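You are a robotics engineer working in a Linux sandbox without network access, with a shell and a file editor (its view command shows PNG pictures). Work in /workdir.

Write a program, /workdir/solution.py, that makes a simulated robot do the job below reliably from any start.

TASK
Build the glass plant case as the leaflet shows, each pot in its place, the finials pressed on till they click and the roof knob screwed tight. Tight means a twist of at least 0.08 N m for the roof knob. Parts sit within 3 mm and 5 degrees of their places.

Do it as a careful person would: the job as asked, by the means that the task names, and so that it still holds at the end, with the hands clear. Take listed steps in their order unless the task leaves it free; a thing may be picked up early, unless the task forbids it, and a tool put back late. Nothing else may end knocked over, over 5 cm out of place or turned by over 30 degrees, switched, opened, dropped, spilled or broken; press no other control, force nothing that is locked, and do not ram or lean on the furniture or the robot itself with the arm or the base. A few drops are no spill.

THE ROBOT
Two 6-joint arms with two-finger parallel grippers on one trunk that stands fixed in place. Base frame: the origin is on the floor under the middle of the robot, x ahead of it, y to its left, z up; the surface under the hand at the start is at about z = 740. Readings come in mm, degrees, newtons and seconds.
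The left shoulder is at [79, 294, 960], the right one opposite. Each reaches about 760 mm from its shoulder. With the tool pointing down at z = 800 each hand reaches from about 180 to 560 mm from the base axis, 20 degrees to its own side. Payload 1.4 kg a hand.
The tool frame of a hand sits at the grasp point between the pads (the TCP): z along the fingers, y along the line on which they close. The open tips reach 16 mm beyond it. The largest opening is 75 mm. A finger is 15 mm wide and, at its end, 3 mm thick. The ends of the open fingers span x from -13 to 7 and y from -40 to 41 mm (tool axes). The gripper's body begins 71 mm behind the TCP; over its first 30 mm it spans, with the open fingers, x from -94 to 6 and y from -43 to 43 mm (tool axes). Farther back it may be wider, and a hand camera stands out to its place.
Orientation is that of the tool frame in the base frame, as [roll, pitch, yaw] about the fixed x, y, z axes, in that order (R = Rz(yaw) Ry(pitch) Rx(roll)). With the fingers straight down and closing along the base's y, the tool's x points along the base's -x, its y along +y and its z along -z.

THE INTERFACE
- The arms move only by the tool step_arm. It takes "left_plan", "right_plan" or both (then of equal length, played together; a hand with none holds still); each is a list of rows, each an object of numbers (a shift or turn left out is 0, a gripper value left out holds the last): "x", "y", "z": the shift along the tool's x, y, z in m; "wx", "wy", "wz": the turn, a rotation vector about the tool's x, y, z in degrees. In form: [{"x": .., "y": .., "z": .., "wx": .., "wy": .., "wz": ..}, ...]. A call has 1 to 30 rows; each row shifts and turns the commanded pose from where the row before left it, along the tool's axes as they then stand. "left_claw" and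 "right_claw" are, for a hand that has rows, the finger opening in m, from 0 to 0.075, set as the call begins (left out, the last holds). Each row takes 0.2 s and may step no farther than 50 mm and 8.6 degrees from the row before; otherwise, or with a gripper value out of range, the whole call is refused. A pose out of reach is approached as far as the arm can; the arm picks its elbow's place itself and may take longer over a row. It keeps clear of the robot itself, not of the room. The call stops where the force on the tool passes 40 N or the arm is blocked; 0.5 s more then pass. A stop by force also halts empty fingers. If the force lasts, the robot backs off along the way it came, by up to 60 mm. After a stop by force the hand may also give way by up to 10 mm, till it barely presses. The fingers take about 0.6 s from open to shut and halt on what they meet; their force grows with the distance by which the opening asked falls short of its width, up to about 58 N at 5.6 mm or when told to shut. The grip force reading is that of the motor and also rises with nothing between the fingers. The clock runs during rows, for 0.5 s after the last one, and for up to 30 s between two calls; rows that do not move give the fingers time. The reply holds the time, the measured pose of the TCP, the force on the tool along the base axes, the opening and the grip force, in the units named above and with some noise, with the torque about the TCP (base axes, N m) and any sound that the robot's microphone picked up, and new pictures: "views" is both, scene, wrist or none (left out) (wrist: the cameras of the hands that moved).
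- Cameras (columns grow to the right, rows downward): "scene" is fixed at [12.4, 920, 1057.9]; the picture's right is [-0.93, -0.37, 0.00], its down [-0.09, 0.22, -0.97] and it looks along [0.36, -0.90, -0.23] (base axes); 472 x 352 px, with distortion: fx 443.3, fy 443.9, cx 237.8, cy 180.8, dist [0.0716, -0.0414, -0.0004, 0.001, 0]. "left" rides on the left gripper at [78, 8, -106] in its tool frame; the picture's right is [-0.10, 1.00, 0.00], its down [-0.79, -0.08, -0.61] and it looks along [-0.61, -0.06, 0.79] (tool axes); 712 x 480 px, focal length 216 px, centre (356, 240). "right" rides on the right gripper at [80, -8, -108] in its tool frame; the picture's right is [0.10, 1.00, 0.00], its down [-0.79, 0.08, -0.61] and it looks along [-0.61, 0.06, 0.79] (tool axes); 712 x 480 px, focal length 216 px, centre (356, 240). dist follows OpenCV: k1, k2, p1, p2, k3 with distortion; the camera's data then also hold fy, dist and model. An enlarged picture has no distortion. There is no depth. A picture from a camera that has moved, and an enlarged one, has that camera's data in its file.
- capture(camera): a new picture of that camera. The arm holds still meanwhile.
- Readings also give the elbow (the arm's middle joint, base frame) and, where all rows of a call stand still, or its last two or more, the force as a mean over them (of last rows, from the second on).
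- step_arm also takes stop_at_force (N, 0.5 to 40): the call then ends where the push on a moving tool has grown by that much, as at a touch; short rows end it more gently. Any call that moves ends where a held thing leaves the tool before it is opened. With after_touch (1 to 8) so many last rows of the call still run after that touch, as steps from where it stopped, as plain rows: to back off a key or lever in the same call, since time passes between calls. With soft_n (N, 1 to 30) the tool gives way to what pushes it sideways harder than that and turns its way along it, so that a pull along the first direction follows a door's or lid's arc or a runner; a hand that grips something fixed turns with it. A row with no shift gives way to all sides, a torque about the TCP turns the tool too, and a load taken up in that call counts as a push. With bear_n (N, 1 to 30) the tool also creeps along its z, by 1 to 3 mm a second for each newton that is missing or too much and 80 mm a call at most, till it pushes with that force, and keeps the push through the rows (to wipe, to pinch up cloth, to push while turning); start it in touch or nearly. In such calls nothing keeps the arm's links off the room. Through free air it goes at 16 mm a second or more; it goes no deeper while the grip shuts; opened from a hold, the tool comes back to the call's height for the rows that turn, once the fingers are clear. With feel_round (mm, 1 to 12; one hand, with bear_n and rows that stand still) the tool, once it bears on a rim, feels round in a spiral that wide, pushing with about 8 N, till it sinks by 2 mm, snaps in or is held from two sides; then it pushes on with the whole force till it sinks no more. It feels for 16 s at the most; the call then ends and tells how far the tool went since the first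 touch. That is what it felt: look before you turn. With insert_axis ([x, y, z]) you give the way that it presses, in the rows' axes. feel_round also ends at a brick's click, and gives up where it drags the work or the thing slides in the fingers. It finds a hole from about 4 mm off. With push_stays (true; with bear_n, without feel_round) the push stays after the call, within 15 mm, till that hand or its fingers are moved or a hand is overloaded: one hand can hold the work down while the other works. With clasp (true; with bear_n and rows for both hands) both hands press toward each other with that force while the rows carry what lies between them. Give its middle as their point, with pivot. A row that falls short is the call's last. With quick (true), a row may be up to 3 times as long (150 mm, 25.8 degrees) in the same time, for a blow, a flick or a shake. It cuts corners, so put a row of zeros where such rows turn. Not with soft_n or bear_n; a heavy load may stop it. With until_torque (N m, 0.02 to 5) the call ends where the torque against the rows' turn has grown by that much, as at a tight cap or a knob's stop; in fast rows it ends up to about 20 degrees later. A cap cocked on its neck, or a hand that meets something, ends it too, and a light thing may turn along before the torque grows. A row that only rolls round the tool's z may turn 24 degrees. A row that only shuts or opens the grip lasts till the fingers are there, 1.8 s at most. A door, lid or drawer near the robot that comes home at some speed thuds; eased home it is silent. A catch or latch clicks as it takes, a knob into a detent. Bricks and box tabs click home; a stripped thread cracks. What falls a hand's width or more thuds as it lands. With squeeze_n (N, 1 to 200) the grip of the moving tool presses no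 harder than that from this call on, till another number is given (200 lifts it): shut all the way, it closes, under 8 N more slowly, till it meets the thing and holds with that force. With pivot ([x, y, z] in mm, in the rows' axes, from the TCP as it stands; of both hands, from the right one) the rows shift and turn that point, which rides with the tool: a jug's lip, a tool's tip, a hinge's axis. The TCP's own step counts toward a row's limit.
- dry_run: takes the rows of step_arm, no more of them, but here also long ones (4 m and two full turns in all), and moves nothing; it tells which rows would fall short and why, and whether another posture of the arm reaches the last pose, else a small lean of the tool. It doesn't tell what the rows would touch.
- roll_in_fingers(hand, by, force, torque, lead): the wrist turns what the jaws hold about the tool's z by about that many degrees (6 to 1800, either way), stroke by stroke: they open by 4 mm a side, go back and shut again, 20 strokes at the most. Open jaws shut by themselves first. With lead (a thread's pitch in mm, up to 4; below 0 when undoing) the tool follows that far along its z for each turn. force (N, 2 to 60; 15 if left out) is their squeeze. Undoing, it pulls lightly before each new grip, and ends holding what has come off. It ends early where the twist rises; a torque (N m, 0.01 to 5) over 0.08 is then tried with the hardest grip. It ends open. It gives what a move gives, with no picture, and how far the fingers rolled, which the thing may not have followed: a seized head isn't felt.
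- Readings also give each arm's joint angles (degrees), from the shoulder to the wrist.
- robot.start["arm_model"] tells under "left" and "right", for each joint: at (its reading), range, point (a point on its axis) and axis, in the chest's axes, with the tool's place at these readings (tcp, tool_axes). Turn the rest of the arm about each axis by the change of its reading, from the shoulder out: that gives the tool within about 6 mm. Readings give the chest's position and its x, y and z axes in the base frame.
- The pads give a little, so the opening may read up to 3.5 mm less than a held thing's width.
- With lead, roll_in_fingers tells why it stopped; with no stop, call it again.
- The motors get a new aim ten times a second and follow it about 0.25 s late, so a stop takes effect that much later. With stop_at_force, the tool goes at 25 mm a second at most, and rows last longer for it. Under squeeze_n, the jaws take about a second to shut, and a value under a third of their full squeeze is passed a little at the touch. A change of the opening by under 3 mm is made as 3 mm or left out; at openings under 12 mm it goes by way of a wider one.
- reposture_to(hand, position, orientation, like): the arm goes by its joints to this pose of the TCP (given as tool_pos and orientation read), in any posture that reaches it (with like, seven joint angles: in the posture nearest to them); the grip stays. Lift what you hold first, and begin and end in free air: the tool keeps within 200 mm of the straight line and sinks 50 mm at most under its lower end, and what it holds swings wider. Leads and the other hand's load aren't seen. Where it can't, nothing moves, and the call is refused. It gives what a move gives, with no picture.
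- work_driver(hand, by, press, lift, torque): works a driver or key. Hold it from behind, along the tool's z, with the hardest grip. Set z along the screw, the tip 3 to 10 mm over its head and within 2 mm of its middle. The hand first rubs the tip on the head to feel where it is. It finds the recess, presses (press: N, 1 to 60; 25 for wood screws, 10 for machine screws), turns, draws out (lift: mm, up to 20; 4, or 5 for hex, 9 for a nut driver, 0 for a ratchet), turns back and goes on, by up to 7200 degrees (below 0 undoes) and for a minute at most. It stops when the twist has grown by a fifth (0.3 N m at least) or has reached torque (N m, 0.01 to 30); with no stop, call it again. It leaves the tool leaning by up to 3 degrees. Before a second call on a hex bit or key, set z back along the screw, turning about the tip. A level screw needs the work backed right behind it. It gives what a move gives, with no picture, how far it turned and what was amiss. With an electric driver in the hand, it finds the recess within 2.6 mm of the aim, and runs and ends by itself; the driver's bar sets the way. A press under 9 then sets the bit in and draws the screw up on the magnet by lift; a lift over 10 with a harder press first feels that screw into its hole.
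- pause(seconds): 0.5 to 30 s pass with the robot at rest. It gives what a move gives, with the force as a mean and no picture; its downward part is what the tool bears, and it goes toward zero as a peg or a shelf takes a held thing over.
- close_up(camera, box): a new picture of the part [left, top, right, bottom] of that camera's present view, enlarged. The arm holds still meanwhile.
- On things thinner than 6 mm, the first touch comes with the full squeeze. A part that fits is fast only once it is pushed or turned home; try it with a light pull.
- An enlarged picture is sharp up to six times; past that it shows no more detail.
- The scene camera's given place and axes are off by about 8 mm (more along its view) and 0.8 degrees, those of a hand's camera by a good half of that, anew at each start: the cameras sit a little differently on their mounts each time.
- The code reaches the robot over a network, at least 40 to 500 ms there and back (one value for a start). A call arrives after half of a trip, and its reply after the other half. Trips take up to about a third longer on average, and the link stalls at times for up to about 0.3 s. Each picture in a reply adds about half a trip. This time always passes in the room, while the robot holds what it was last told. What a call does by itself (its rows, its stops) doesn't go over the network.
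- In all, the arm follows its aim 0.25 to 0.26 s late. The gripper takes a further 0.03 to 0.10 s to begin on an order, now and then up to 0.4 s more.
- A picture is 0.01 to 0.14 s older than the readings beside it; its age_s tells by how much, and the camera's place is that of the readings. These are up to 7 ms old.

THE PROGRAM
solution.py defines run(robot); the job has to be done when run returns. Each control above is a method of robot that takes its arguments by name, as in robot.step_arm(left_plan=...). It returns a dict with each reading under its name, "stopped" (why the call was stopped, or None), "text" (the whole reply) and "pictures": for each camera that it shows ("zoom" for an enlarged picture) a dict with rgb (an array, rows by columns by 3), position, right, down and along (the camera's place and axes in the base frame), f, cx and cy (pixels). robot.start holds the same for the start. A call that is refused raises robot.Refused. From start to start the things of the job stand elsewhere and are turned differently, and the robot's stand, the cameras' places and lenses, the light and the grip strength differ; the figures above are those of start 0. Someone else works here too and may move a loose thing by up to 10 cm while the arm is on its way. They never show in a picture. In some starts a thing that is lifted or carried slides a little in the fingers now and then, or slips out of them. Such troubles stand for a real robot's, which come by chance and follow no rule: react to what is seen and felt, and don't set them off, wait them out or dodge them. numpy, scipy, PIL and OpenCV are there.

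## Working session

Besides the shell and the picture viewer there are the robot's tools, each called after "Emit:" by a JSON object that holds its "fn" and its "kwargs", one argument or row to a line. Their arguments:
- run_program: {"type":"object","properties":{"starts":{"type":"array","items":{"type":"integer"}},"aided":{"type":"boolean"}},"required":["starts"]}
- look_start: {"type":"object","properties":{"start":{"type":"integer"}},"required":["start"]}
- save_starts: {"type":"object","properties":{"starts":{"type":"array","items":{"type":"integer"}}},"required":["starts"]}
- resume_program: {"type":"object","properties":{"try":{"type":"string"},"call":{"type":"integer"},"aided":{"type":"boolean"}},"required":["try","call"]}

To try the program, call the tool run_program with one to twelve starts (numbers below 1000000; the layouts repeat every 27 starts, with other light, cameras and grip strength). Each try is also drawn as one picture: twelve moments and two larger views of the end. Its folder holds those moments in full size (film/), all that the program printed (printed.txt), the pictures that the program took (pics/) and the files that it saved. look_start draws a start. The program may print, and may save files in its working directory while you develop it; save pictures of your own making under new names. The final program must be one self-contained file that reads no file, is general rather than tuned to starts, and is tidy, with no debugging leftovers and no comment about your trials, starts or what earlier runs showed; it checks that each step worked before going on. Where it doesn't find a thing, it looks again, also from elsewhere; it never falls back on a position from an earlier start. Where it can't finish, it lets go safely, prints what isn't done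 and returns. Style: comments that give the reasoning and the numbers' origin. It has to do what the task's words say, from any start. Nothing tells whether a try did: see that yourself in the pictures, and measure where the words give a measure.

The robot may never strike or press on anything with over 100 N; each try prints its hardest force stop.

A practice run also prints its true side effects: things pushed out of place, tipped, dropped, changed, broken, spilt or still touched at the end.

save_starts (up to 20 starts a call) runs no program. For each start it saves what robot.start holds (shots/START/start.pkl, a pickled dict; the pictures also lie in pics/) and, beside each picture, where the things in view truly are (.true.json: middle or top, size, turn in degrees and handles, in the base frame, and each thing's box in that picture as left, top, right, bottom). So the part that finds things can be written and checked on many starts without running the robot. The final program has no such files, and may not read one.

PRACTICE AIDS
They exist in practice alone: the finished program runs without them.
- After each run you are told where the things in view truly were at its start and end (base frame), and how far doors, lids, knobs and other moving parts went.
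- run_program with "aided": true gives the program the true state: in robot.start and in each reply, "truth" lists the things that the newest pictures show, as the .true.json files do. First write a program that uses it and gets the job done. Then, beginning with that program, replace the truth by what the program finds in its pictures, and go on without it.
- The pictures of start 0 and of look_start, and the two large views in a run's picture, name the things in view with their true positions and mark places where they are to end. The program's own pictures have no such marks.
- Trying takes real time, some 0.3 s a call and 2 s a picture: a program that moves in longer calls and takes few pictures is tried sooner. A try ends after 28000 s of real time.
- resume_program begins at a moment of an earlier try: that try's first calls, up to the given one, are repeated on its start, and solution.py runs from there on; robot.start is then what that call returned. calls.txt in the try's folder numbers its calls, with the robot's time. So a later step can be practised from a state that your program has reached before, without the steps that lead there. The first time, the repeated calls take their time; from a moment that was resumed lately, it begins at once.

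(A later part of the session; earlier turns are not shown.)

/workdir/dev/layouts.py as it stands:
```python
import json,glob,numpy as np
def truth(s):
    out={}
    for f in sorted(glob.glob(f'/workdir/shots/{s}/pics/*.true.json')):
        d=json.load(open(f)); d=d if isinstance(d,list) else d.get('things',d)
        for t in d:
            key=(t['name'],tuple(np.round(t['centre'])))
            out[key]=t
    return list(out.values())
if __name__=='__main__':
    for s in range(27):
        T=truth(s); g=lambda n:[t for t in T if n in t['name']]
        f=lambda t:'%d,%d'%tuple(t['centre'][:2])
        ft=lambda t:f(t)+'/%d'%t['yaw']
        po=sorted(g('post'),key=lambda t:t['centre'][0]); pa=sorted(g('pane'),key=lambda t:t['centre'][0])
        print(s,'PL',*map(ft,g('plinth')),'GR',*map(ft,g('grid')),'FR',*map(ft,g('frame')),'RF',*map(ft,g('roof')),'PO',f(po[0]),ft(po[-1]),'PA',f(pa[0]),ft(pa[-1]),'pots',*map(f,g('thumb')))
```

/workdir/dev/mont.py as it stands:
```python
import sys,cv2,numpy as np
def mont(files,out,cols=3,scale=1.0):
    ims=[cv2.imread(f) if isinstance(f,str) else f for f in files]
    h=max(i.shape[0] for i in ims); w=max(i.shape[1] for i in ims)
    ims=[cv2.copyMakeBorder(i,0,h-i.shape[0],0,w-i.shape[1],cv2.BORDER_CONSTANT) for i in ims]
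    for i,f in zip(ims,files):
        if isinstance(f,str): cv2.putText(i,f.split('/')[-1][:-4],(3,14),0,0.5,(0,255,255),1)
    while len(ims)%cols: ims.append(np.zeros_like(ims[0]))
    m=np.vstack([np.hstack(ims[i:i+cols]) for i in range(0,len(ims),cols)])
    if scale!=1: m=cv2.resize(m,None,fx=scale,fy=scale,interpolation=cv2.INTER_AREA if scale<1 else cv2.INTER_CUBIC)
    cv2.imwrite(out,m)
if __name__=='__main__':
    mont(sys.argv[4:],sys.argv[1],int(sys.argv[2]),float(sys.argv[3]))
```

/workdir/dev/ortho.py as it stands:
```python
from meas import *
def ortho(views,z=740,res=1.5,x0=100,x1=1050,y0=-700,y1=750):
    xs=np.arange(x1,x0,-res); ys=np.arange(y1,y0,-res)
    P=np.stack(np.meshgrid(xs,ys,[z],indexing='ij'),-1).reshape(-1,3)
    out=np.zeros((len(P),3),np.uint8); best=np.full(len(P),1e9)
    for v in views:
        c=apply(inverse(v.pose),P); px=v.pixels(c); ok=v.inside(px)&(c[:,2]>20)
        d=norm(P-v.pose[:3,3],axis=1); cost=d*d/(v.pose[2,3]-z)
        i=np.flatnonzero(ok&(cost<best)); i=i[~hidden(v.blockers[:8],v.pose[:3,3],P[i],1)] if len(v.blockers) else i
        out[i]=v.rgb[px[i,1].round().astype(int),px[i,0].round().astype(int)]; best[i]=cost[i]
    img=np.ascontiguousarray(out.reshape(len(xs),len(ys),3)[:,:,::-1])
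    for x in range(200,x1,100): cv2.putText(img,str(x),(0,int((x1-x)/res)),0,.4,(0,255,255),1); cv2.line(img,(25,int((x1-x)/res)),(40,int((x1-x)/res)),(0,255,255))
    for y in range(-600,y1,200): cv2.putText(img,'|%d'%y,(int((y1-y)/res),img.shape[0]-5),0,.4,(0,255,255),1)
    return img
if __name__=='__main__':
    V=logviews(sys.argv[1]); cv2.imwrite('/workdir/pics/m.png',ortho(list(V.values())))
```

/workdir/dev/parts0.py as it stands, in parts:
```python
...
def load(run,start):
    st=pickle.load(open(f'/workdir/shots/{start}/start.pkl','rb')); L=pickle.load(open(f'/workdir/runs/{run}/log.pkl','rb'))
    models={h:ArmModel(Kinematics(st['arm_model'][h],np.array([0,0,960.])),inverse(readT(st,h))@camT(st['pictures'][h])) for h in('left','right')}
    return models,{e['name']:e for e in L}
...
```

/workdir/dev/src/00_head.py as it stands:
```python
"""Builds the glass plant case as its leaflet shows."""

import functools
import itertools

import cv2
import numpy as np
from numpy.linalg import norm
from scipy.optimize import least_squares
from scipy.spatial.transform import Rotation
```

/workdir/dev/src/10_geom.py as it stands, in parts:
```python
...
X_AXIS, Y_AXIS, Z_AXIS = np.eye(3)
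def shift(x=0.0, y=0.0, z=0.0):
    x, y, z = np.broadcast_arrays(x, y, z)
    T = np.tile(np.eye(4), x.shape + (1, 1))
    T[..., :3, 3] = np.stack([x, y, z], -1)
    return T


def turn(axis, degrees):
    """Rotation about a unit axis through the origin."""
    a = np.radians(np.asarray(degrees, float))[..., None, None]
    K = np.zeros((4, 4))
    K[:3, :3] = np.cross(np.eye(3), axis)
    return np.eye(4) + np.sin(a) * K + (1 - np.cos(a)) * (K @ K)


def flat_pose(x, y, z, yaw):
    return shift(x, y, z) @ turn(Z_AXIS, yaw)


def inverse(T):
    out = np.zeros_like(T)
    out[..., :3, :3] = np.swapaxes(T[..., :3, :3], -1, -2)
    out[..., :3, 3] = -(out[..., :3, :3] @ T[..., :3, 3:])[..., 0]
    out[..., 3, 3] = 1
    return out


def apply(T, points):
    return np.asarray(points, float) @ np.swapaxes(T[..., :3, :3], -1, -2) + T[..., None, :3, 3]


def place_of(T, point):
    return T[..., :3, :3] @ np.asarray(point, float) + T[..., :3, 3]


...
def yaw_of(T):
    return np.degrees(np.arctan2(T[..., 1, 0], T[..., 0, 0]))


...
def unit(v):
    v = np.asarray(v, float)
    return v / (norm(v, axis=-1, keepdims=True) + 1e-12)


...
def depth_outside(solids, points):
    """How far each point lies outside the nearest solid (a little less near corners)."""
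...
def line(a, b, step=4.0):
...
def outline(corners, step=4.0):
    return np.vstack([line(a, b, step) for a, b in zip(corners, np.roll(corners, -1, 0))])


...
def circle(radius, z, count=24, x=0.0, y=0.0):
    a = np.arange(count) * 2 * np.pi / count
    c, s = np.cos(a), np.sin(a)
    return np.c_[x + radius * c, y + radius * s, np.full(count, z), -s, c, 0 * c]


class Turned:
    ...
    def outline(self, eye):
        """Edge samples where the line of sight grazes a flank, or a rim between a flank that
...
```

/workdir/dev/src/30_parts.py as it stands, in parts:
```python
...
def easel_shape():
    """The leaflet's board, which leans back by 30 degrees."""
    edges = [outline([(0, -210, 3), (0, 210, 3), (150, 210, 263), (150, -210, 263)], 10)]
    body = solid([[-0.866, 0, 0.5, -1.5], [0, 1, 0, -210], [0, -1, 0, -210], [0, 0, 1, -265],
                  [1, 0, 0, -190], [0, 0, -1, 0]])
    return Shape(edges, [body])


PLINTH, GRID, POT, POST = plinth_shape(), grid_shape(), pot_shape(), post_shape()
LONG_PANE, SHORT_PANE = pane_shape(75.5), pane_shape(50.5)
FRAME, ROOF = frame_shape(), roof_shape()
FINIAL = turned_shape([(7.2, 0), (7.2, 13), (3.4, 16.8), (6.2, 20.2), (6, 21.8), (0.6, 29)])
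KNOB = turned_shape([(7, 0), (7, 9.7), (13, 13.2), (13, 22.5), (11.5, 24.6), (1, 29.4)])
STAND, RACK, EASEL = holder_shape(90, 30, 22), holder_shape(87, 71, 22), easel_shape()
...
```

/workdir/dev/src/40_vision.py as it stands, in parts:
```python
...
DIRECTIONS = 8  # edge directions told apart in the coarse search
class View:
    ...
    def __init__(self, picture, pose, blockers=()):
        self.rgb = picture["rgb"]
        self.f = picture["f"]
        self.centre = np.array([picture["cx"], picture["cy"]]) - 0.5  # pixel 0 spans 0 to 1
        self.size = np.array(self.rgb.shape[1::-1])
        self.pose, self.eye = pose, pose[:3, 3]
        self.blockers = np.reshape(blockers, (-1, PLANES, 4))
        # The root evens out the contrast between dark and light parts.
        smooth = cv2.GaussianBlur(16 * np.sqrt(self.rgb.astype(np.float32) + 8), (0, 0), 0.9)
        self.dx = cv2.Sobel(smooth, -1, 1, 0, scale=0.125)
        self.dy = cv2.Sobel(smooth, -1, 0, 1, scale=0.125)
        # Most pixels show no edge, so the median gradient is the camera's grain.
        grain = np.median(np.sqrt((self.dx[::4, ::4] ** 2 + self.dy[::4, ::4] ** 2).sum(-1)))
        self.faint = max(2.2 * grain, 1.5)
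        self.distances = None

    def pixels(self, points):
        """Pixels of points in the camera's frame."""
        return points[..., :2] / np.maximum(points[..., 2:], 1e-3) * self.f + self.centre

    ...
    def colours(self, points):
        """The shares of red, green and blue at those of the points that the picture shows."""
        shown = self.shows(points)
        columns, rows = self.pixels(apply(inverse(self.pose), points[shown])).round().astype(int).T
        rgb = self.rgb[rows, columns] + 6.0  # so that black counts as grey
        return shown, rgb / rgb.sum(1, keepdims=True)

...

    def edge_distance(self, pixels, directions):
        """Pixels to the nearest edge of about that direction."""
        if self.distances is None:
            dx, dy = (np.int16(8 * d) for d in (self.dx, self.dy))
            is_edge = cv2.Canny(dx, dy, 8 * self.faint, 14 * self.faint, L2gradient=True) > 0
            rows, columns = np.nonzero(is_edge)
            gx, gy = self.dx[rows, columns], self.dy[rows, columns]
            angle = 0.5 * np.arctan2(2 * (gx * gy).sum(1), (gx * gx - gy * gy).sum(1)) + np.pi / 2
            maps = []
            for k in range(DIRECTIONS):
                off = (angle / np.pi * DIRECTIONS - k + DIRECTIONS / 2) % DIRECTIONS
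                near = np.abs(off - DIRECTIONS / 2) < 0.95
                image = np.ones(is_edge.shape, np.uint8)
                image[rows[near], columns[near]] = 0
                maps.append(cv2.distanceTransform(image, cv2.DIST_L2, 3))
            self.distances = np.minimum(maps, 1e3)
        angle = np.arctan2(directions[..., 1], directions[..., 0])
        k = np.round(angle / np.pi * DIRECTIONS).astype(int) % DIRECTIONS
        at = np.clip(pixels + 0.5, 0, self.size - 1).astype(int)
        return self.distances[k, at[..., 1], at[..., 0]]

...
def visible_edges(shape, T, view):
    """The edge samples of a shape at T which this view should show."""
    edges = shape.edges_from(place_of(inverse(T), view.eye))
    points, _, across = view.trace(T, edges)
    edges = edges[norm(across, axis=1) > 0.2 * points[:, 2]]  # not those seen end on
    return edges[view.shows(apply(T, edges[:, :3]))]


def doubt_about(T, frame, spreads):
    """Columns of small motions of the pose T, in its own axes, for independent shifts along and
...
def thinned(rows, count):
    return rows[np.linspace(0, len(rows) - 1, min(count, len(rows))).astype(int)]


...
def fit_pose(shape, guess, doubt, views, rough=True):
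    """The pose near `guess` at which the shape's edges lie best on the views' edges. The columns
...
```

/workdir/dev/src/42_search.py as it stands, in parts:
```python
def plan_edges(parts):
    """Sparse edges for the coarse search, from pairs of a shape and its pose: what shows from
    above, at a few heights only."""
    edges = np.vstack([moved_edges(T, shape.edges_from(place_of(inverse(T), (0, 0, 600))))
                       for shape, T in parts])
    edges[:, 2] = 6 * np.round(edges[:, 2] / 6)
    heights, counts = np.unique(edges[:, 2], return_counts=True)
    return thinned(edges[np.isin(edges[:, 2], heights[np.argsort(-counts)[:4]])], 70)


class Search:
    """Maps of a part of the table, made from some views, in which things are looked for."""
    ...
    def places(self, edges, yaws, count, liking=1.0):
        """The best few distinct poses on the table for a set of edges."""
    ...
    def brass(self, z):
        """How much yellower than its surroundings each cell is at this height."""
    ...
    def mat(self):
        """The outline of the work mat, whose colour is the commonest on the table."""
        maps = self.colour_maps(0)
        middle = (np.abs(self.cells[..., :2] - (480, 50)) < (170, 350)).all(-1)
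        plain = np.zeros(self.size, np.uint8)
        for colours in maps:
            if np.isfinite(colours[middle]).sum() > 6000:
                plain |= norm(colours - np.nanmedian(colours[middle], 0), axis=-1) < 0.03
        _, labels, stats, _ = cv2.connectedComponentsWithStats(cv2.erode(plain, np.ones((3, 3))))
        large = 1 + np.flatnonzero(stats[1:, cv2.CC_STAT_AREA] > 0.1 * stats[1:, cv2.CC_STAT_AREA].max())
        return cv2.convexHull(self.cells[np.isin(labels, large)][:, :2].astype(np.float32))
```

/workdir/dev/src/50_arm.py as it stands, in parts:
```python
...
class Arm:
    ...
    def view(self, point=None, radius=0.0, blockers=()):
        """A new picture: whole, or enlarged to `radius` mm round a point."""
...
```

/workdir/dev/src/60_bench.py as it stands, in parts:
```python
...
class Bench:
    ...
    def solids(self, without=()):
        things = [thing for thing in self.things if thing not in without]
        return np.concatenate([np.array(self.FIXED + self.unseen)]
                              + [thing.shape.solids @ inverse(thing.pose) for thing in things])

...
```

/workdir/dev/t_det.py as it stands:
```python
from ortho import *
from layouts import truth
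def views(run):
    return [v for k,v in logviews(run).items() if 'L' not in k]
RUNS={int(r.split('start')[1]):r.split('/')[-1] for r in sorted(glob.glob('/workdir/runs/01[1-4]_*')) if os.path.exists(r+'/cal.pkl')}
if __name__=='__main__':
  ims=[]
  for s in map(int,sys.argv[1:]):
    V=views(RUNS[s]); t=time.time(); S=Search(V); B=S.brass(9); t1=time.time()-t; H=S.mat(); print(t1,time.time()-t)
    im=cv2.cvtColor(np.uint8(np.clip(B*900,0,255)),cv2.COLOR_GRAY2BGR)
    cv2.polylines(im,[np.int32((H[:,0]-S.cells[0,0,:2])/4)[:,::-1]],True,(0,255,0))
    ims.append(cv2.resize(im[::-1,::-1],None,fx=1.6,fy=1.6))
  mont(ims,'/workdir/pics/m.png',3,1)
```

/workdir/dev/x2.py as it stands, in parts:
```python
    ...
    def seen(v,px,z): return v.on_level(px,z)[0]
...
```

View /workdir/pics/m.png

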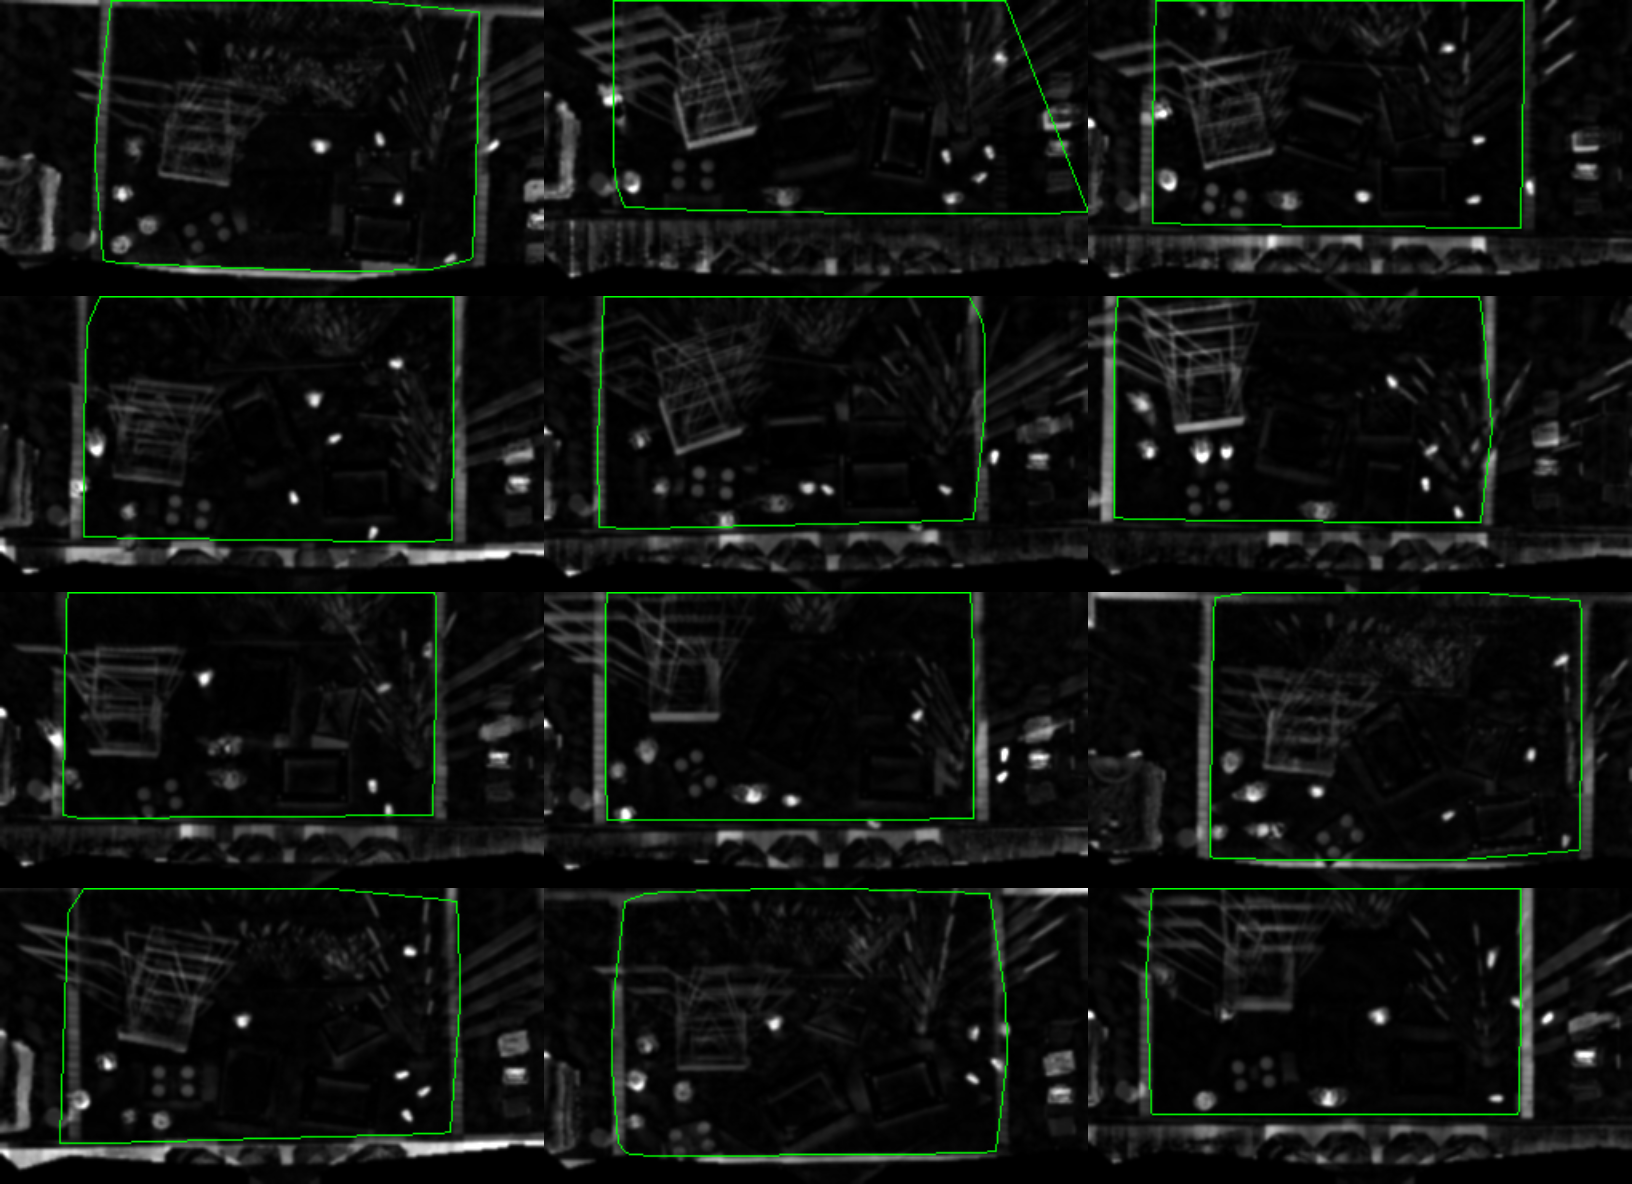

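```bash
cd /workdir && python3 - <<'EOF'
s=open('dev/src/42_search.py').read()
s=s.replace('''        large = 1 + np.flatnonzero(stats[1:, cv2.CC_STAT_AREA] > 0.1 * stats[1:, cv2.CC_STAT_AREA].max())
        return cv2.convexHull(self.cells[np.isin(labels, large)][:, :2].astype(np.float32))
''','''        largest = 1 + stats[1:, cv2.CC_STAT_AREA].argmax()
        return cv2.convexHull(self.cells[labels == largest][:, :2].astype(np.float32))
''')
open('dev/src/42_search.py','w').write(s)
s=open('dev/src/40_vision.py').read()
old=s[s.index("        self.distances = None\n"):s.index("    def pixels(")]
new='''        self.distances = self.distance_maps()

    def distance_maps(self):
        """For each direction, the pixels to the nearest edge that runs about that way."""
        dx, dy = (np.int16(8 * d) for d in (self.dx, self.dy))
        is_edge = cv2.Canny(dx, dy, 8 * self.faint, 14 * self.faint, L2gradient=True) > 0
        rows, columns = np.nonzero(is_edge)
        gx, gy = self.dx[rows, columns], self.dy[rows, columns]
        angle = 0.5 * np.arctan2(2 * (gx * gy).sum(1), (gx * gx - gy * gy).sum(1)) + np.pi / 2
        maps = []
        for k in range(DIRECTIONS):
            off = (angle / np.pi * DIRECTIONS - k + DIRECTIONS / 2) % DIRECTIONS
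            near = np.abs(off - DIRECTIONS / 2) < 0.95
            image = np.ones(is_edge.shape, np.uint8)
            image[rows[near], columns[near]] = 0
            maps.append(cv2.distanceTransform(image, cv2.DIST_L2, 3))
        return np.minimum(maps, 1e3).astype(np.float16)

    def behind(self, solids):
        """The same view, with more that may stand in its way."""
        other = copy.copy(self)
        other.blockers = np.concatenate([self.blockers, solids])
        return other

'''
s=s.replace(old,new)
old=s[s.index("    def edge_distance("):s.index("        angle = np.arctan2(directions")]
s=s.replace(old,"    def edge_distance(self, pixels, directions):\n")
s=s.replace("return self.distances[k, at[..., 1], at[..., 0]]","return self.distances[k, at[..., 1], at[..., 0]].astype(np.float32)")
open('dev/src/40_vision.py','w').write(s)
s=open('dev/src/00_head.py').read().replace("import functools","import copy\nimport functools"); open('dev/src/00_head.py','w').write(s)
EOF
cat > dev/t_det2.py <<'EOF'
from t_det import *
def doubt(view,T,slid,unsure=1.0,spun=None):
    return np.hstack([doubt_about(T,shift(*T[:3,3]),[slid,slid,0,0,0,0.7*slid if spun is None else spun]),doubt_about(T,view.pose,unsure*np.array([1,1,1,.3,.3,.3]))])
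def confirm(V,shape,T,spun):
    worth=[len(visible_edges(shape,T,v))*(v.f/norm(v.eye-T[:3,3]))**1.5 for v in V]
    fits=[fit_pose(shape,T,doubt(V[i],T,4,1.3,spun),[V[i]]) for i in np.argsort(worth)[::-1][:2] if worth[i]>0]
    if not fits: return 0,T,[]
    return np.mean([f.share for f in fits]),fits[0].pose,fits
LYING=shift(-13,0,7.2)@turn(Y_AXIS,90)
I=np.eye(4)
K=dict(rack=(RACK,I,[(p,shift(0,y,5)) for p,y in zip([SHORT_PANE]*2+[LONG_PANE]*2,(-54,-18,18,54))],360),stand=(STAND,I,[(POST,shift(x,0,5)) for x in (-69,-23,23,69)],180),
 easel=(EASEL,I,[],0),frame=(FRAME,I,[],180),roof=(ROOF,I,[],180),grid=(GRID,I,[],180),pot=(POT,I,[],1),finial=(FINIAL,LYING,[],360),knob=(KNOB,I,[],1))
if __name__=='__main__':
 for s in map(int,sys.argv[1:]):
    V=views(RUNS[s]); t=time.time(); S=Search(V); B=S.brass(9); H=S.mat()
    near=np.array([cv2.pointPolygonTest(H,(float(x),float(y)),True) for x,y,_ in S.cells.reshape(-1,3)]).reshape(S.size)>-75
    P=pickle.load(open(f'/workdir/runs/{RUNS[s]}/cal.pkl','rb'))['plinth']
    known=[(PLINTH,P)]; print('==',s,end=' ')
    for name,(shape,st,cont,per) in K.items():
        E=plan_edges([(shape,st)]+cont)
        free=near&(depth_outside(np.concatenate([sh.solids@inverse(T) for sh,T in known]),S.cells+(0,0,12))>5)
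        step=max(2,min(15,int(300/shape.radius)))
        yaws=range(0,per,step) if per else range(-30,31,2)
        n={'pot':8,'finial':14,'knob':5}.get(name,4)
        C=S.places(E,yaws,n,free*(np.clip(B,0,.15)+.02 if name in('finial','knob') else 1))
        bl=np.concatenate([sh.opaque@inverse(T) for sh,T in known]); R=[]
        for T in C:
            b2=np.concatenate([bl]+[sh.opaque@inverse(T@L) for sh,L in cont])
            sc,Tf,f=confirm([v.behind(b2) for v in V],shape,T@st,step); Tf=Tf@inverse(st); R.append((sc,flat_pose(*Tf[:2,3],740,yaw_of(Tf))))
        order=sorted(range(len(R)),key=lambda i:-R[i][0]); out=[]
        for i in order:
            if all(norm(R[i][1][:2,3]-R[j][1][:2,3])>15 for j in out): out.append(i)
        m={'pot':4,'finial':4}.get(name,1)
        for i in out[:m]: known+=[(shape,R[i][1]@st)]+[(sh,R[i][1]@L) for sh,L in cont]
        print(name[:3],*['%d:%d'%(i,100*R[i][0]) for i in out[:m]],'|',*['%d'%(100*R[i][0]) for i in out[m:m+1]],end='  ')
    print(round(time.time()-t))
    im=ortho(V,res=2.2,x0=130,x1=850,y0=-640,y1=720)
    for sh,T in known:
        if sh in (POST,LONG_PANE,SHORT_PANE): continue
        p=apply(T,sh.hull); p=p[p[:,2]<780]
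        for x,y,_ in p: cv2.circle(im,(int((720-y)/2.2),int((850-x)/2.2)),1,(255,0,255),-1)
        if sh is FINIAL: x,y,_=place_of(T,(0,0,45)); cv2.circle(im,(int((720-y)/2.2),int((850-x)/2.2)),2,(0,0,255),-1)
    cv2.putText(im,str(s),(60,20),0,.7,(0,0,255),2); cv2.imwrite(f'/workdir/pics/d{s}.png',im)
EOF
cd dev && (python3 t_det2.py 3 9 26 0 1 5 12 > /tmp/a.txt & python3 t_det2.py 6 7 8 10 11 13 14 > /tmp/b.txt; wait; cat /tmp/a.txt /tmp/b.txt)
```

```text
== 3 rac 0:89 | 53  sta 0:97 | 55  eas 0:62 | 60  fra 0:81 | 52  roo 0:82 | 46  gri 0:35 | 33  pot 0:76 2:75 3:69 1:66 | 45  fin 13:88 3:70 1:68 4:67 | 67  kno 2:90 | 90  9
== 9 rac 0:79 | 60  sta 0:95 | 60  eas 3:69 | 53  fra 0:94 | 55  roo 0:77 | 50  gri 2:28 | 26  pot 0:80 7:45 1:39 5:36 | 36  fin 8:85 0:85 1:74 5:68 | 40  kno 0:85 | 42  8
== 26 rac 0:86 | 64  sta 2:84 | 53  eas 2:61 | 59  fra 0:91 | 50  roo 0:74 | 41  gri 3:56 | 53  pot 1:61 6:38 5:35 3:33 | 31  fin 0:88 2:80 1:75 9:75 | 0  kno 0:80 | 45  9
== 0 rac 0:87 | 47  sta 0:97 | 58  eas 0:54 | 50  fra 3:44 | 39  roo 0:79 | 32  gri 0:93 | 36  pot 2:79 0:74 1:73 3:69 | 47  fin 10:73 1:62 12:50 0:0 | 0  kno 1:44 | 43  8
== 1 rac 0:79 | 53  sta 0:89 | 63  eas 3:53 | 52  fra 0:80 | 63  roo 0:74 | 48  gri 3:54 | 42  pot 0:82 7:36 3:30 2:27 | 27  fin 13:76 0:75 2:68 1:68 | 0  kno 1:58 | 40  8
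== 5 rac 0:87 | 52  sta 0:94 | 56  eas 2:61 | 60  fra 0:90 | 70  roo 0:86 | 26  gri 0:54 | 52  pot 0:77 4:42 2:42 3:40 | 38  fin 1:84 0:80 2:74 3:0 | 0  kno 3:34 | 0  8
== 12 rac 0:78 | 66  sta 0:91 | 50  eas 0:64 | 63  fra 0:93 | 57  roo 0:82 | 46  gri 0:84 | 39  pot 1:88 0:62 4:39 5:37 | 34  fin 12:84 1:76 0:75 2:73 |  kno 0:82 | 50  9
== 6 rac 1:79 | 47  sta 0:88 | 46  eas 1:60 | 54  fra 0:98 | 66  roo 0:78 | 34  gri 0:85 | 39  pot 0:81 1:81 3:71 2:68 | 53  fin 3:79 5:72 13:72 2:72 | 65  kno 0:84 | 70  9
== 7 rac 0:75 | 65  sta 0:82 | 51  eas 3:61 | 61  fra 0:89 | 52  roo 1:76 | 23  gri 0:42 | 31  pot 0:77 3:42 1:34 6:31 | 30  fin 8:81 13:80 2:77 12:37 |  kno 3:34 | 33  9
== 8 rac 0:93 | 69  sta 1:92 | 59  eas 2:46 | 46  fra 0:89 | 54  roo 0:88 | 46  gri 2:39 | 38  pot 1:78 0:75 2:67 4:48 | 44  fin 13:95 0:86 2:83 1:75 | 55  kno 1:50 | 47  9
== 10 rac 0:83 | 46  sta 2:89 | 50  eas 1:53 | 49  fra 0:93 | 67  roo 0:93 | 44  gri 1:38 | 36  pot 0:77 2:74 1:70 3:41 | 39  fin 2:88 11:84 0:78 1:77 | 73  kno 1:88 | 49  9
== 11 rac 0:88 | 49  sta 0:95 | 53  eas 0:64 | 64  fra 0:48 | 35  roo 0:65 | 34  gri 0:93 | 25  pot 1:80 0:73 3:72 2:70 | 49  fin 5:73 1:73 0:72 3:50 | 39  kno 0:77 | 74  9
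== 13 rac 0:76 | 70  sta 0:88 | 48  eas 2:60 | 59  fra 0:88 | 60  roo 0:72 | 46  gri 0:89 | 42  pot 1:76 2:76 0:72 3:59 | 39  fin 9:63 7:50 0:0 |  kno 0:71 | 40  9
== 14 rac 0:83 | 37  sta 0:96 | 50  eas 2:61 | 59  fra 0:85 | 51  roo 1:90 | 38  gri 1:47 | 44  pot 4:43 3:41 1:33 6:31 | 29  fin 2:75 3:72 4:69 1:51 |  kno 0:83 | 48  9
```

```bash
cd /workdir && python3 dev/mont.py pics/m.png 3 1 pics/d{3,9,26,0,1,5,7,11,14}.png
```

```text
(no output)
```

View /workdir/pics/m.png

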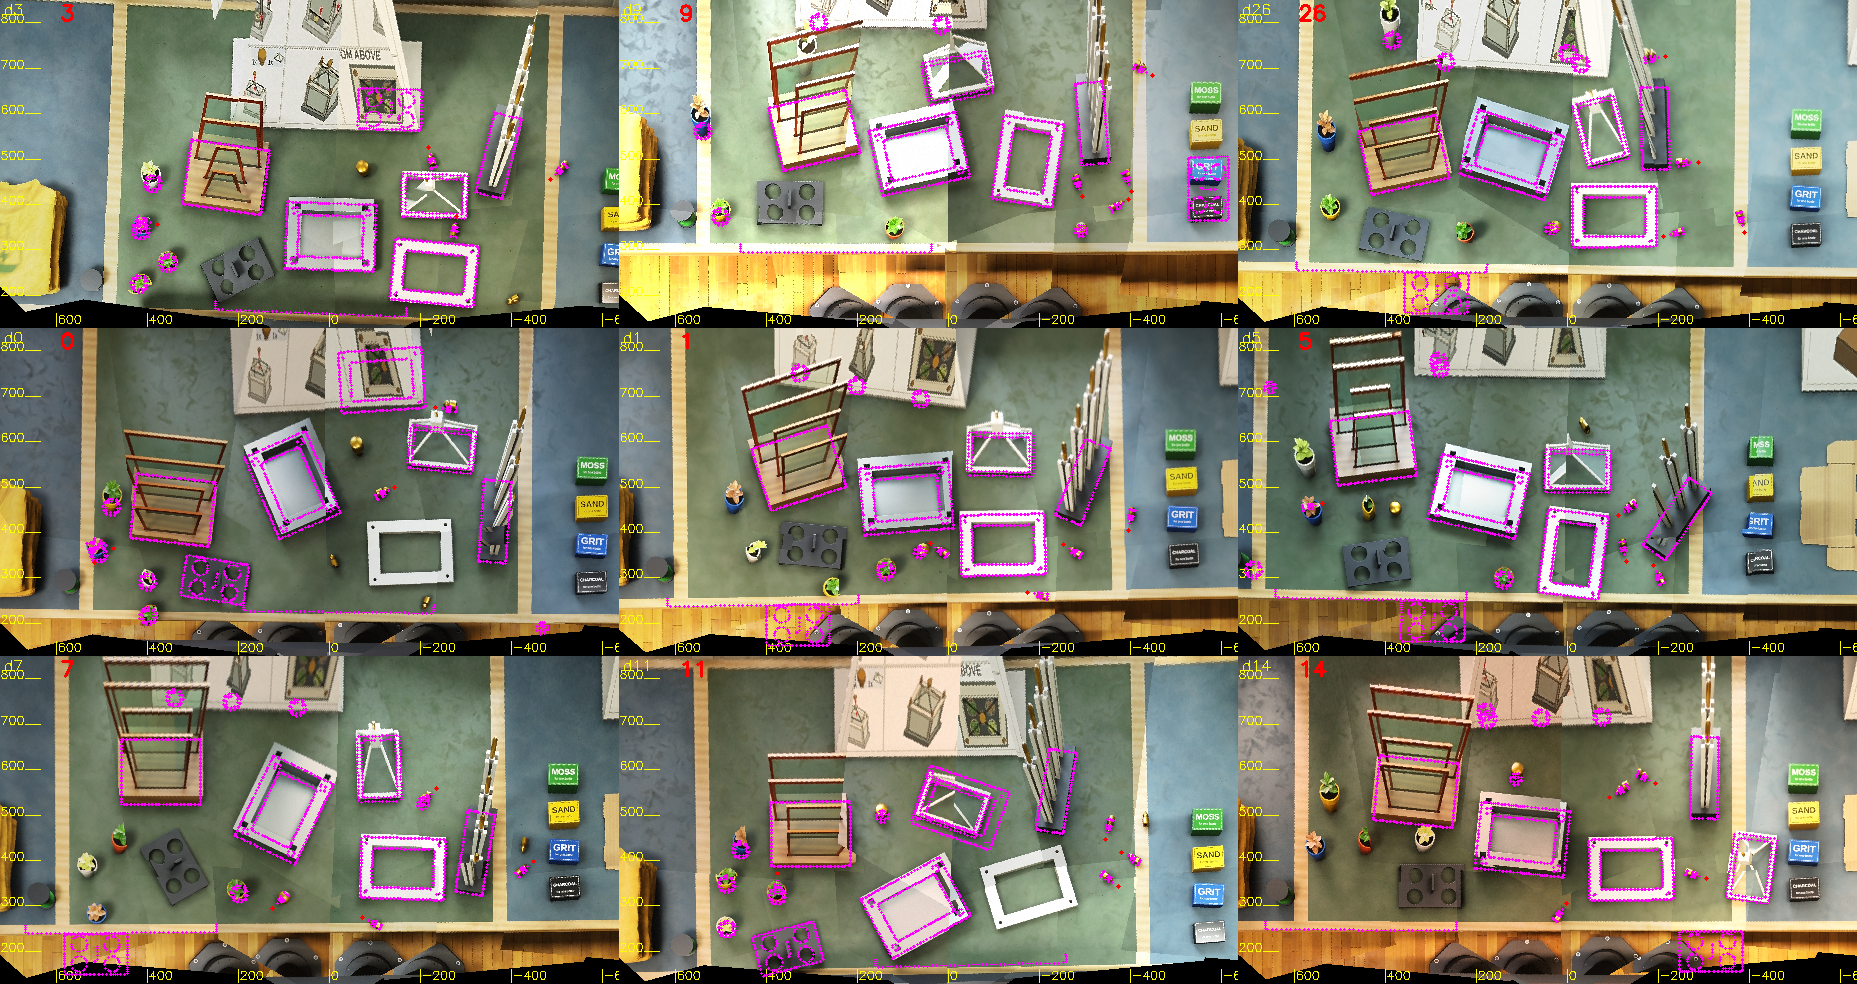

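```bash
cd /workdir && python3 - <<'EOF'
s=open('dev/src/42_search.py').read()
s=s.replace('''    heights, counts = np.unique(edges[:, 2], return_counts=True)
    return thinned(edges[np.isin(edges[:, 2], heights[np.argsort(-counts)[:4]])], 70)
''','''    return thinned(edges[np.isin(edges[:, 2], thinned(np.sort(edges[:, 2]), 9))], 70)


def outline_colours(shape, T, view):
    """The colours just inside and just outside the outline of a turned shape."""
    eye = place_of(inverse(T), view.eye)
    edges = shape.turned.outline(eye)
    inwards = unit(np.cross(edges[:, 3:], edges[:, :3] - eye))
    inwards *= np.sign((inwards * (shape.middle - edges[:, :3])).sum(1, keepdims=True))
    return [view.colours(apply(T, edges[:, :3] + depth * inwards))[1] for depth in (2.0, -3.0)]
''')
open('dev/src/42_search.py','w').write(s)
s=open('dev/src/30_parts.py').read()
s=s.replace('''    edges = [outline([(0, -210, 3), (0, 210, 3), (150, 210, 263), (150, -210, 263)], 10)]
''','''    edges = [line((0, -210, 3), (0, 210, 3), 14)] + [line((0, y, 3), (75, y, 133)) for y in (210, -210)]
''')
open('dev/src/30_parts.py','w').write(s)
s=open('dev/t_det2.py').read()
s=s.replace("        step=max(","        if name=='easel': free=free&(S.cells[...,0]>P[0,3]+70)&(S.cells[...,0]<H[:,0,0].min()+540)\n        step=max(")
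s=s.replace("Tf=Tf@inverse(st); R.append((sc,flat_pose(*Tf[:2,3],740,yaw_of(Tf))))","c=[np.median(x,0)[[0,2]] for x in outline_colours(shape,Tf,f[0].view)] if sc and name in('pot','finial','knob') else 0; Tf=Tf@inverse(st); R.append((sc,flat_pose(*Tf[:2,3],740,yaw_of(Tf)),c))")
s=s.replace("    if not fits: return","    for f,i in zip(fits,np.argsort(worth)[::-1]): f.view=V[i]\n    if not fits: return")
s=s.replace("        for i in out[:m]: known","        if name in('pot','finial','knob'): COL.append(f'{s} {name} '+' '.join('%d(%d,%d)'%(100*R[i][0],*(100*R[i][2][0])) for i in out[:m+1] if R[i][0]))\n        for i in out[:m]: known")
s=s.replace("I=np.eye(4)","I=np.eye(4); COL=[]")
s=s.replace("pot=(POT,I,[],1),finial=(FINIAL,LYING,[],360),knob=(KNOB,I,[],1)","pot=(POT,I,[],1),knob=(KNOB,I,[],1),finial=(FINIAL,LYING,[],360)")
s+=" print('\\n'.join(sorted(COL,key=lambda l:l.split()[1])))\n"
open('dev/t_det2.py','w').write(s)
EOF
cd dev && (python3 t_det2.py 3 9 26 0 1 5 12 > /tmp/a.txt 2>&1 & python3 t_det2.py 6 7 8 10 11 13 14 > /tmp/b.txt 2>&1; wait; cat /tmp/a.txt /tmp/b.txt)
```

```text
numpy/_core/fromnumeric.py:3860: RuntimeWarning: Mean of empty slice.
  return _methods._mean(a, axis=axis, dtype=dtype,
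numpy/_core/_methods.py:136: RuntimeWarning: invalid value encountered in divide
  ret = um.true_divide(
== 3 rac 0:91 | 82  sta 0:97 | 54  eas 0:96 | 56  fra 3:87 | 86  roo 0:80 | 34  gri 0:93 | 50  pot 0:76 2:75 3:69 1:66 | 30  Traceback (most recent call last):
  File "/workdir/dev/t_det2.py", line 36, in <module>
    if name in('pot','finial','knob'): COL.append(f'{s} {name} '+' '.join('%d(%d,%d)'%(100*R[i][0],*(100*R[i][2][0])) for i in out[:m+1] if R[i][0]))
                                                                 ~~~~~~~~^^^^^^^^^^^^^^^^^^^^^^^^^^^^^^^^^^^^^^^^^^^^^^^^^^^^^^^^^^^^^^^^^^^^^^^^^^^
  File "/workdir/dev/t_det2.py", line 36, in <genexpr>
    if name in('pot','finial','knob'): COL.append(f'{s} {name} '+' '.join('%d(%d,%d)'%(100*R[i][0],*(100*R[i][2][0])) for i in out[:m+1] if R[i][0]))
                                                                          ~~~~~~~~~~~^~~~~~~~~~~~~~~~~~~~~~~~~~~~~~~~
ValueError: cannot convert float NaN to integer
numpy/_core/fromnumeric.py:3860: RuntimeWarning: Mean of empty slice.
  return _methods._mean(a, axis=axis, dtype=dtype,
numpy/_core/_methods.py:136: RuntimeWarning: invalid value encountered in divide
  ret = um.true_divide(
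== 6 rac 1:80 | 48  sta 0:88 | 46  eas 0:96 | 50  fra 0:98 | 54  roo 0:82 | 34  gri 0:86 | 39  pot 0:81 1:81 3:71 2:68 | 36  Traceback (most recent call last):
  File "/workdir/dev/t_det2.py", line 36, in <module>
    if name in('pot','finial','knob'): COL.append(f'{s} {name} '+' '.join('%d(%d,%d)'%(100*R[i][0],*(100*R[i][2][0])) for i in out[:m+1] if R[i][0]))
                                                                 ~~~~~~~~^^^^^^^^^^^^^^^^^^^^^^^^^^^^^^^^^^^^^^^^^^^^^^^^^^^^^^^^^^^^^^^^^^^^^^^^^^^
  File "/workdir/dev/t_det2.py", line 36, in <genexpr>
    if name in('pot','finial','knob'): COL.append(f'{s} {name} '+' '.join('%d(%d,%d)'%(100*R[i][0],*(100*R[i][2][0])) for i in out[:m+1] if R[i][0]))
                                                                          ~~~~~~~~~~~^~~~~~~~~~~~~~~~~~~~~~~~~~~~~~~~
ValueError: cannot convert float NaN to integer
```

```bash
cd /workdir/dev && python3 - <<'EOF'
s=open('t_det2.py').read()
s=s.replace("c=[np.median(x,0)[[0,2]] for x in","c=[np.median(x,0)[[0,2]] if len(x) else np.zeros(2) for x in")
s=s.replace("np.mean([f.share for f in fits])","np.mean([max(0,f.share*min(1,f.count/20)-0.008*f.surprise**2) for f in fits])")
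open('t_det2.py','w').write(s)
EOF
(python3 t_det2.py 3 9 26 0 1 5 12 > /tmp/a.txt 2>&1 & python3 t_det2.py 6 7 8 10 11 13 14 > /tmp/b.txt 2>&1; wait; cat /tmp/a.txt /tmp/b.txt)
```

```text
== 6 rac 0:76 | 38  sta 0:87 | 45  eas 0:95 | 50  fra 0:98 | 53  roo 0:81 | 27  gri 0:84 | 37  pot 0:81 1:80 3:71 2:67 | 35  kno 0:83 | 64  fin 1:81 0:76 5:75 4:71 | 65  9
== 7 rac 0:70 | 67  sta 0:81 | 50  eas 0:79 | 63  fra 0:88 | 51  roo 0:74 | 44  gri 0:92 | 43  pot 0:76 1:73 2:63 3:62 | 31  kno 4:88 | 82  fin 2:79 3:77 0:75 5:45 | 30  8
== 8 rac 0:89 | 45  sta 0:90 | 51  eas 0:93 | 47  fra 0:87 | 65  roo 0:85 | 29  gri 0:93 | 36  pot 1:75 0:75 2:68 3:66 | 32  kno 0:77 | 63  fin 0:86 2:83 1:75 3:54 | 54  9
== 10 rac 0:79 | 54  sta 0:84 | 49  eas 0:94 | 61  fra 0:93 | 54  roo 0:92 | 38  gri 0:90 | 54  pot 0:77 3:75 2:74 1:69 | 38  kno 0:72 | 48  fin 2:88 11:78 0:77 1:77 | 35  10
== 11 rac 0:81 | 42  sta 0:88 | 54  eas 0:85 | 46  fra 0:94 | 93  roo 0:79 | 26  gri 0:92 | 25  pot 1:79 0:73 3:71 2:69 | 29  kno 0:75 | 72  fin 5:73 1:72 0:71 9:22 | 21  10
== 13 rac 3:68 | 65  sta 0:86 | 47  eas 0:89 | 37  fra 0:85 | 54  roo 0:74 | 32  gri 0:88 | 49  pot 1:76 2:75 0:71 3:58 | 25  kno 0:69 | 40  fin 0:83 1:61 4:59 9:21 |  10
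== 14 rac 0:81 |  sta 1:93 | 47  eas 0:93 | 85  fra 0:85 | 51  roo 0:85 | 27  gri 0:85 | 42  pot 1:86 0:76 2:75 3:72 | 42  kno 0:83 | 45  fin 2:75 3:72 0:68 1:51 | 0  10
6 finial 81(52,10) 76(54,9) 75(50,12) 71(52,12) 65(16,54)
7 finial 79(50,12) 77(47,14) 75(49,13) 45(19,47) 30(0,0)
8 finial 86(56,9) 83(54,9) 75(54,9) 54(52,12) 54(31,20)
10 finial 88(51,11) 78(46,15) 77(48,12) 77(50,12) 35(0,0)
11 finial 73(51,11) 72(51,11) 71(52,11) 22(37,26) 21(35,27)
13 finial 83(47,14) 61(48,13) 59(50,14) 21(0,0)
14 finial 75(54,10) 72(51,11) 68(59,7) 51(51,12)
6 knob 83(47,13) 64(53,11)
7 knob 88(0,0) 82(51,10)
8 knob 77(48,13) 63(0,0)
10 knob 72(47,13) 48(49,14)
11 knob 75(50,12) 72(38,28)
13 knob 69(46,15) 40(43,22)
14 knob 83(53,12) 45(57,10)
6 pot 81(56,15) 80(53,7) 71(35,30) 67(20,48) 35(32,31)
7 pot 76(61,12) 73(47,12) 63(35,30) 62(21,46) 31(31,31)
8 pot 75(52,8) 75(59,15) 68(18,50) 66(33,33) 32(36,30)
10 pot 77(17,50) 75(48,19) 74(42,16) 69(33,33) 38(25,24)
11 pot 79(61,13) 73(51,9) 71(19,50) 69(35,31) 29(40,25)
13 pot 76(45,12) 75(16,53) 71(51,17) 58(34,31) 25(30,33)
14 pot 86(58,6) 76(67,9) 75(22,46) 72(39,27) 42(36,28)
```

```bash
cd /workdir && cat /tmp/a.txt | head; python3 - <<'EOF'
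import pickle,numpy as np
for s in range(0,27,3):
    d=pickle.load(open(f'shots/{s}/start.pkl','rb')); p=d['pictures']['scene']; print(s,np.round(p['position']),np.round(p['along'],2),round(p['f']))
print([k for k in d if k not in('pictures','arm_model')])
EOF
tail -5 runs/010_start3/calls.txt | cut -c1-300
```

```text
0 [  12.  920. 1058.] [ 0.36 -0.9  -0.23] 443
3 [-120.  825. 1218.] [ 0.48 -0.78 -0.41] 457
6 [  94. 1035. 1086.] [ 0.41 -0.88 -0.25] 473
9 [ 127. -907. 1100.] [ 0.4   0.87 -0.28] 402
12 [-163. 1242. 1244.] [ 0.45 -0.84 -0.32] 473
15 [ 161. -958. 1276.] [ 0.31  0.81 -0.5 ] 363
18 [ 240.  975. 1136.] [ 0.12 -0.94 -0.32] 465
21 [ -32. 1275. 1234.] [ 0.33 -0.9  -0.29] 473
24 [ 222.  940. 1158.] [ 0.22 -0.9  -0.38] 438
['stopped', 'text', 'clock', 'left_tool_pos', 'left_orientation', 'left_ft_force', 'left_ft_torque', 'left_width', 'left_gripper_force', 'left_joint angles', 'left_elbow', 'right_tool_pos', 'right_orientation', 'right_ft_force', 'right_ft_torque', 'right_width', 'right_gripper_force', 'right_joint angles', 'right_elbow', 'chest position', 'chest axes']
76 109.5 s capture
77 111.8 s step_arm
78 112.1 s close_up
79 114.7 s step_arm
80 114.9 s capture
```

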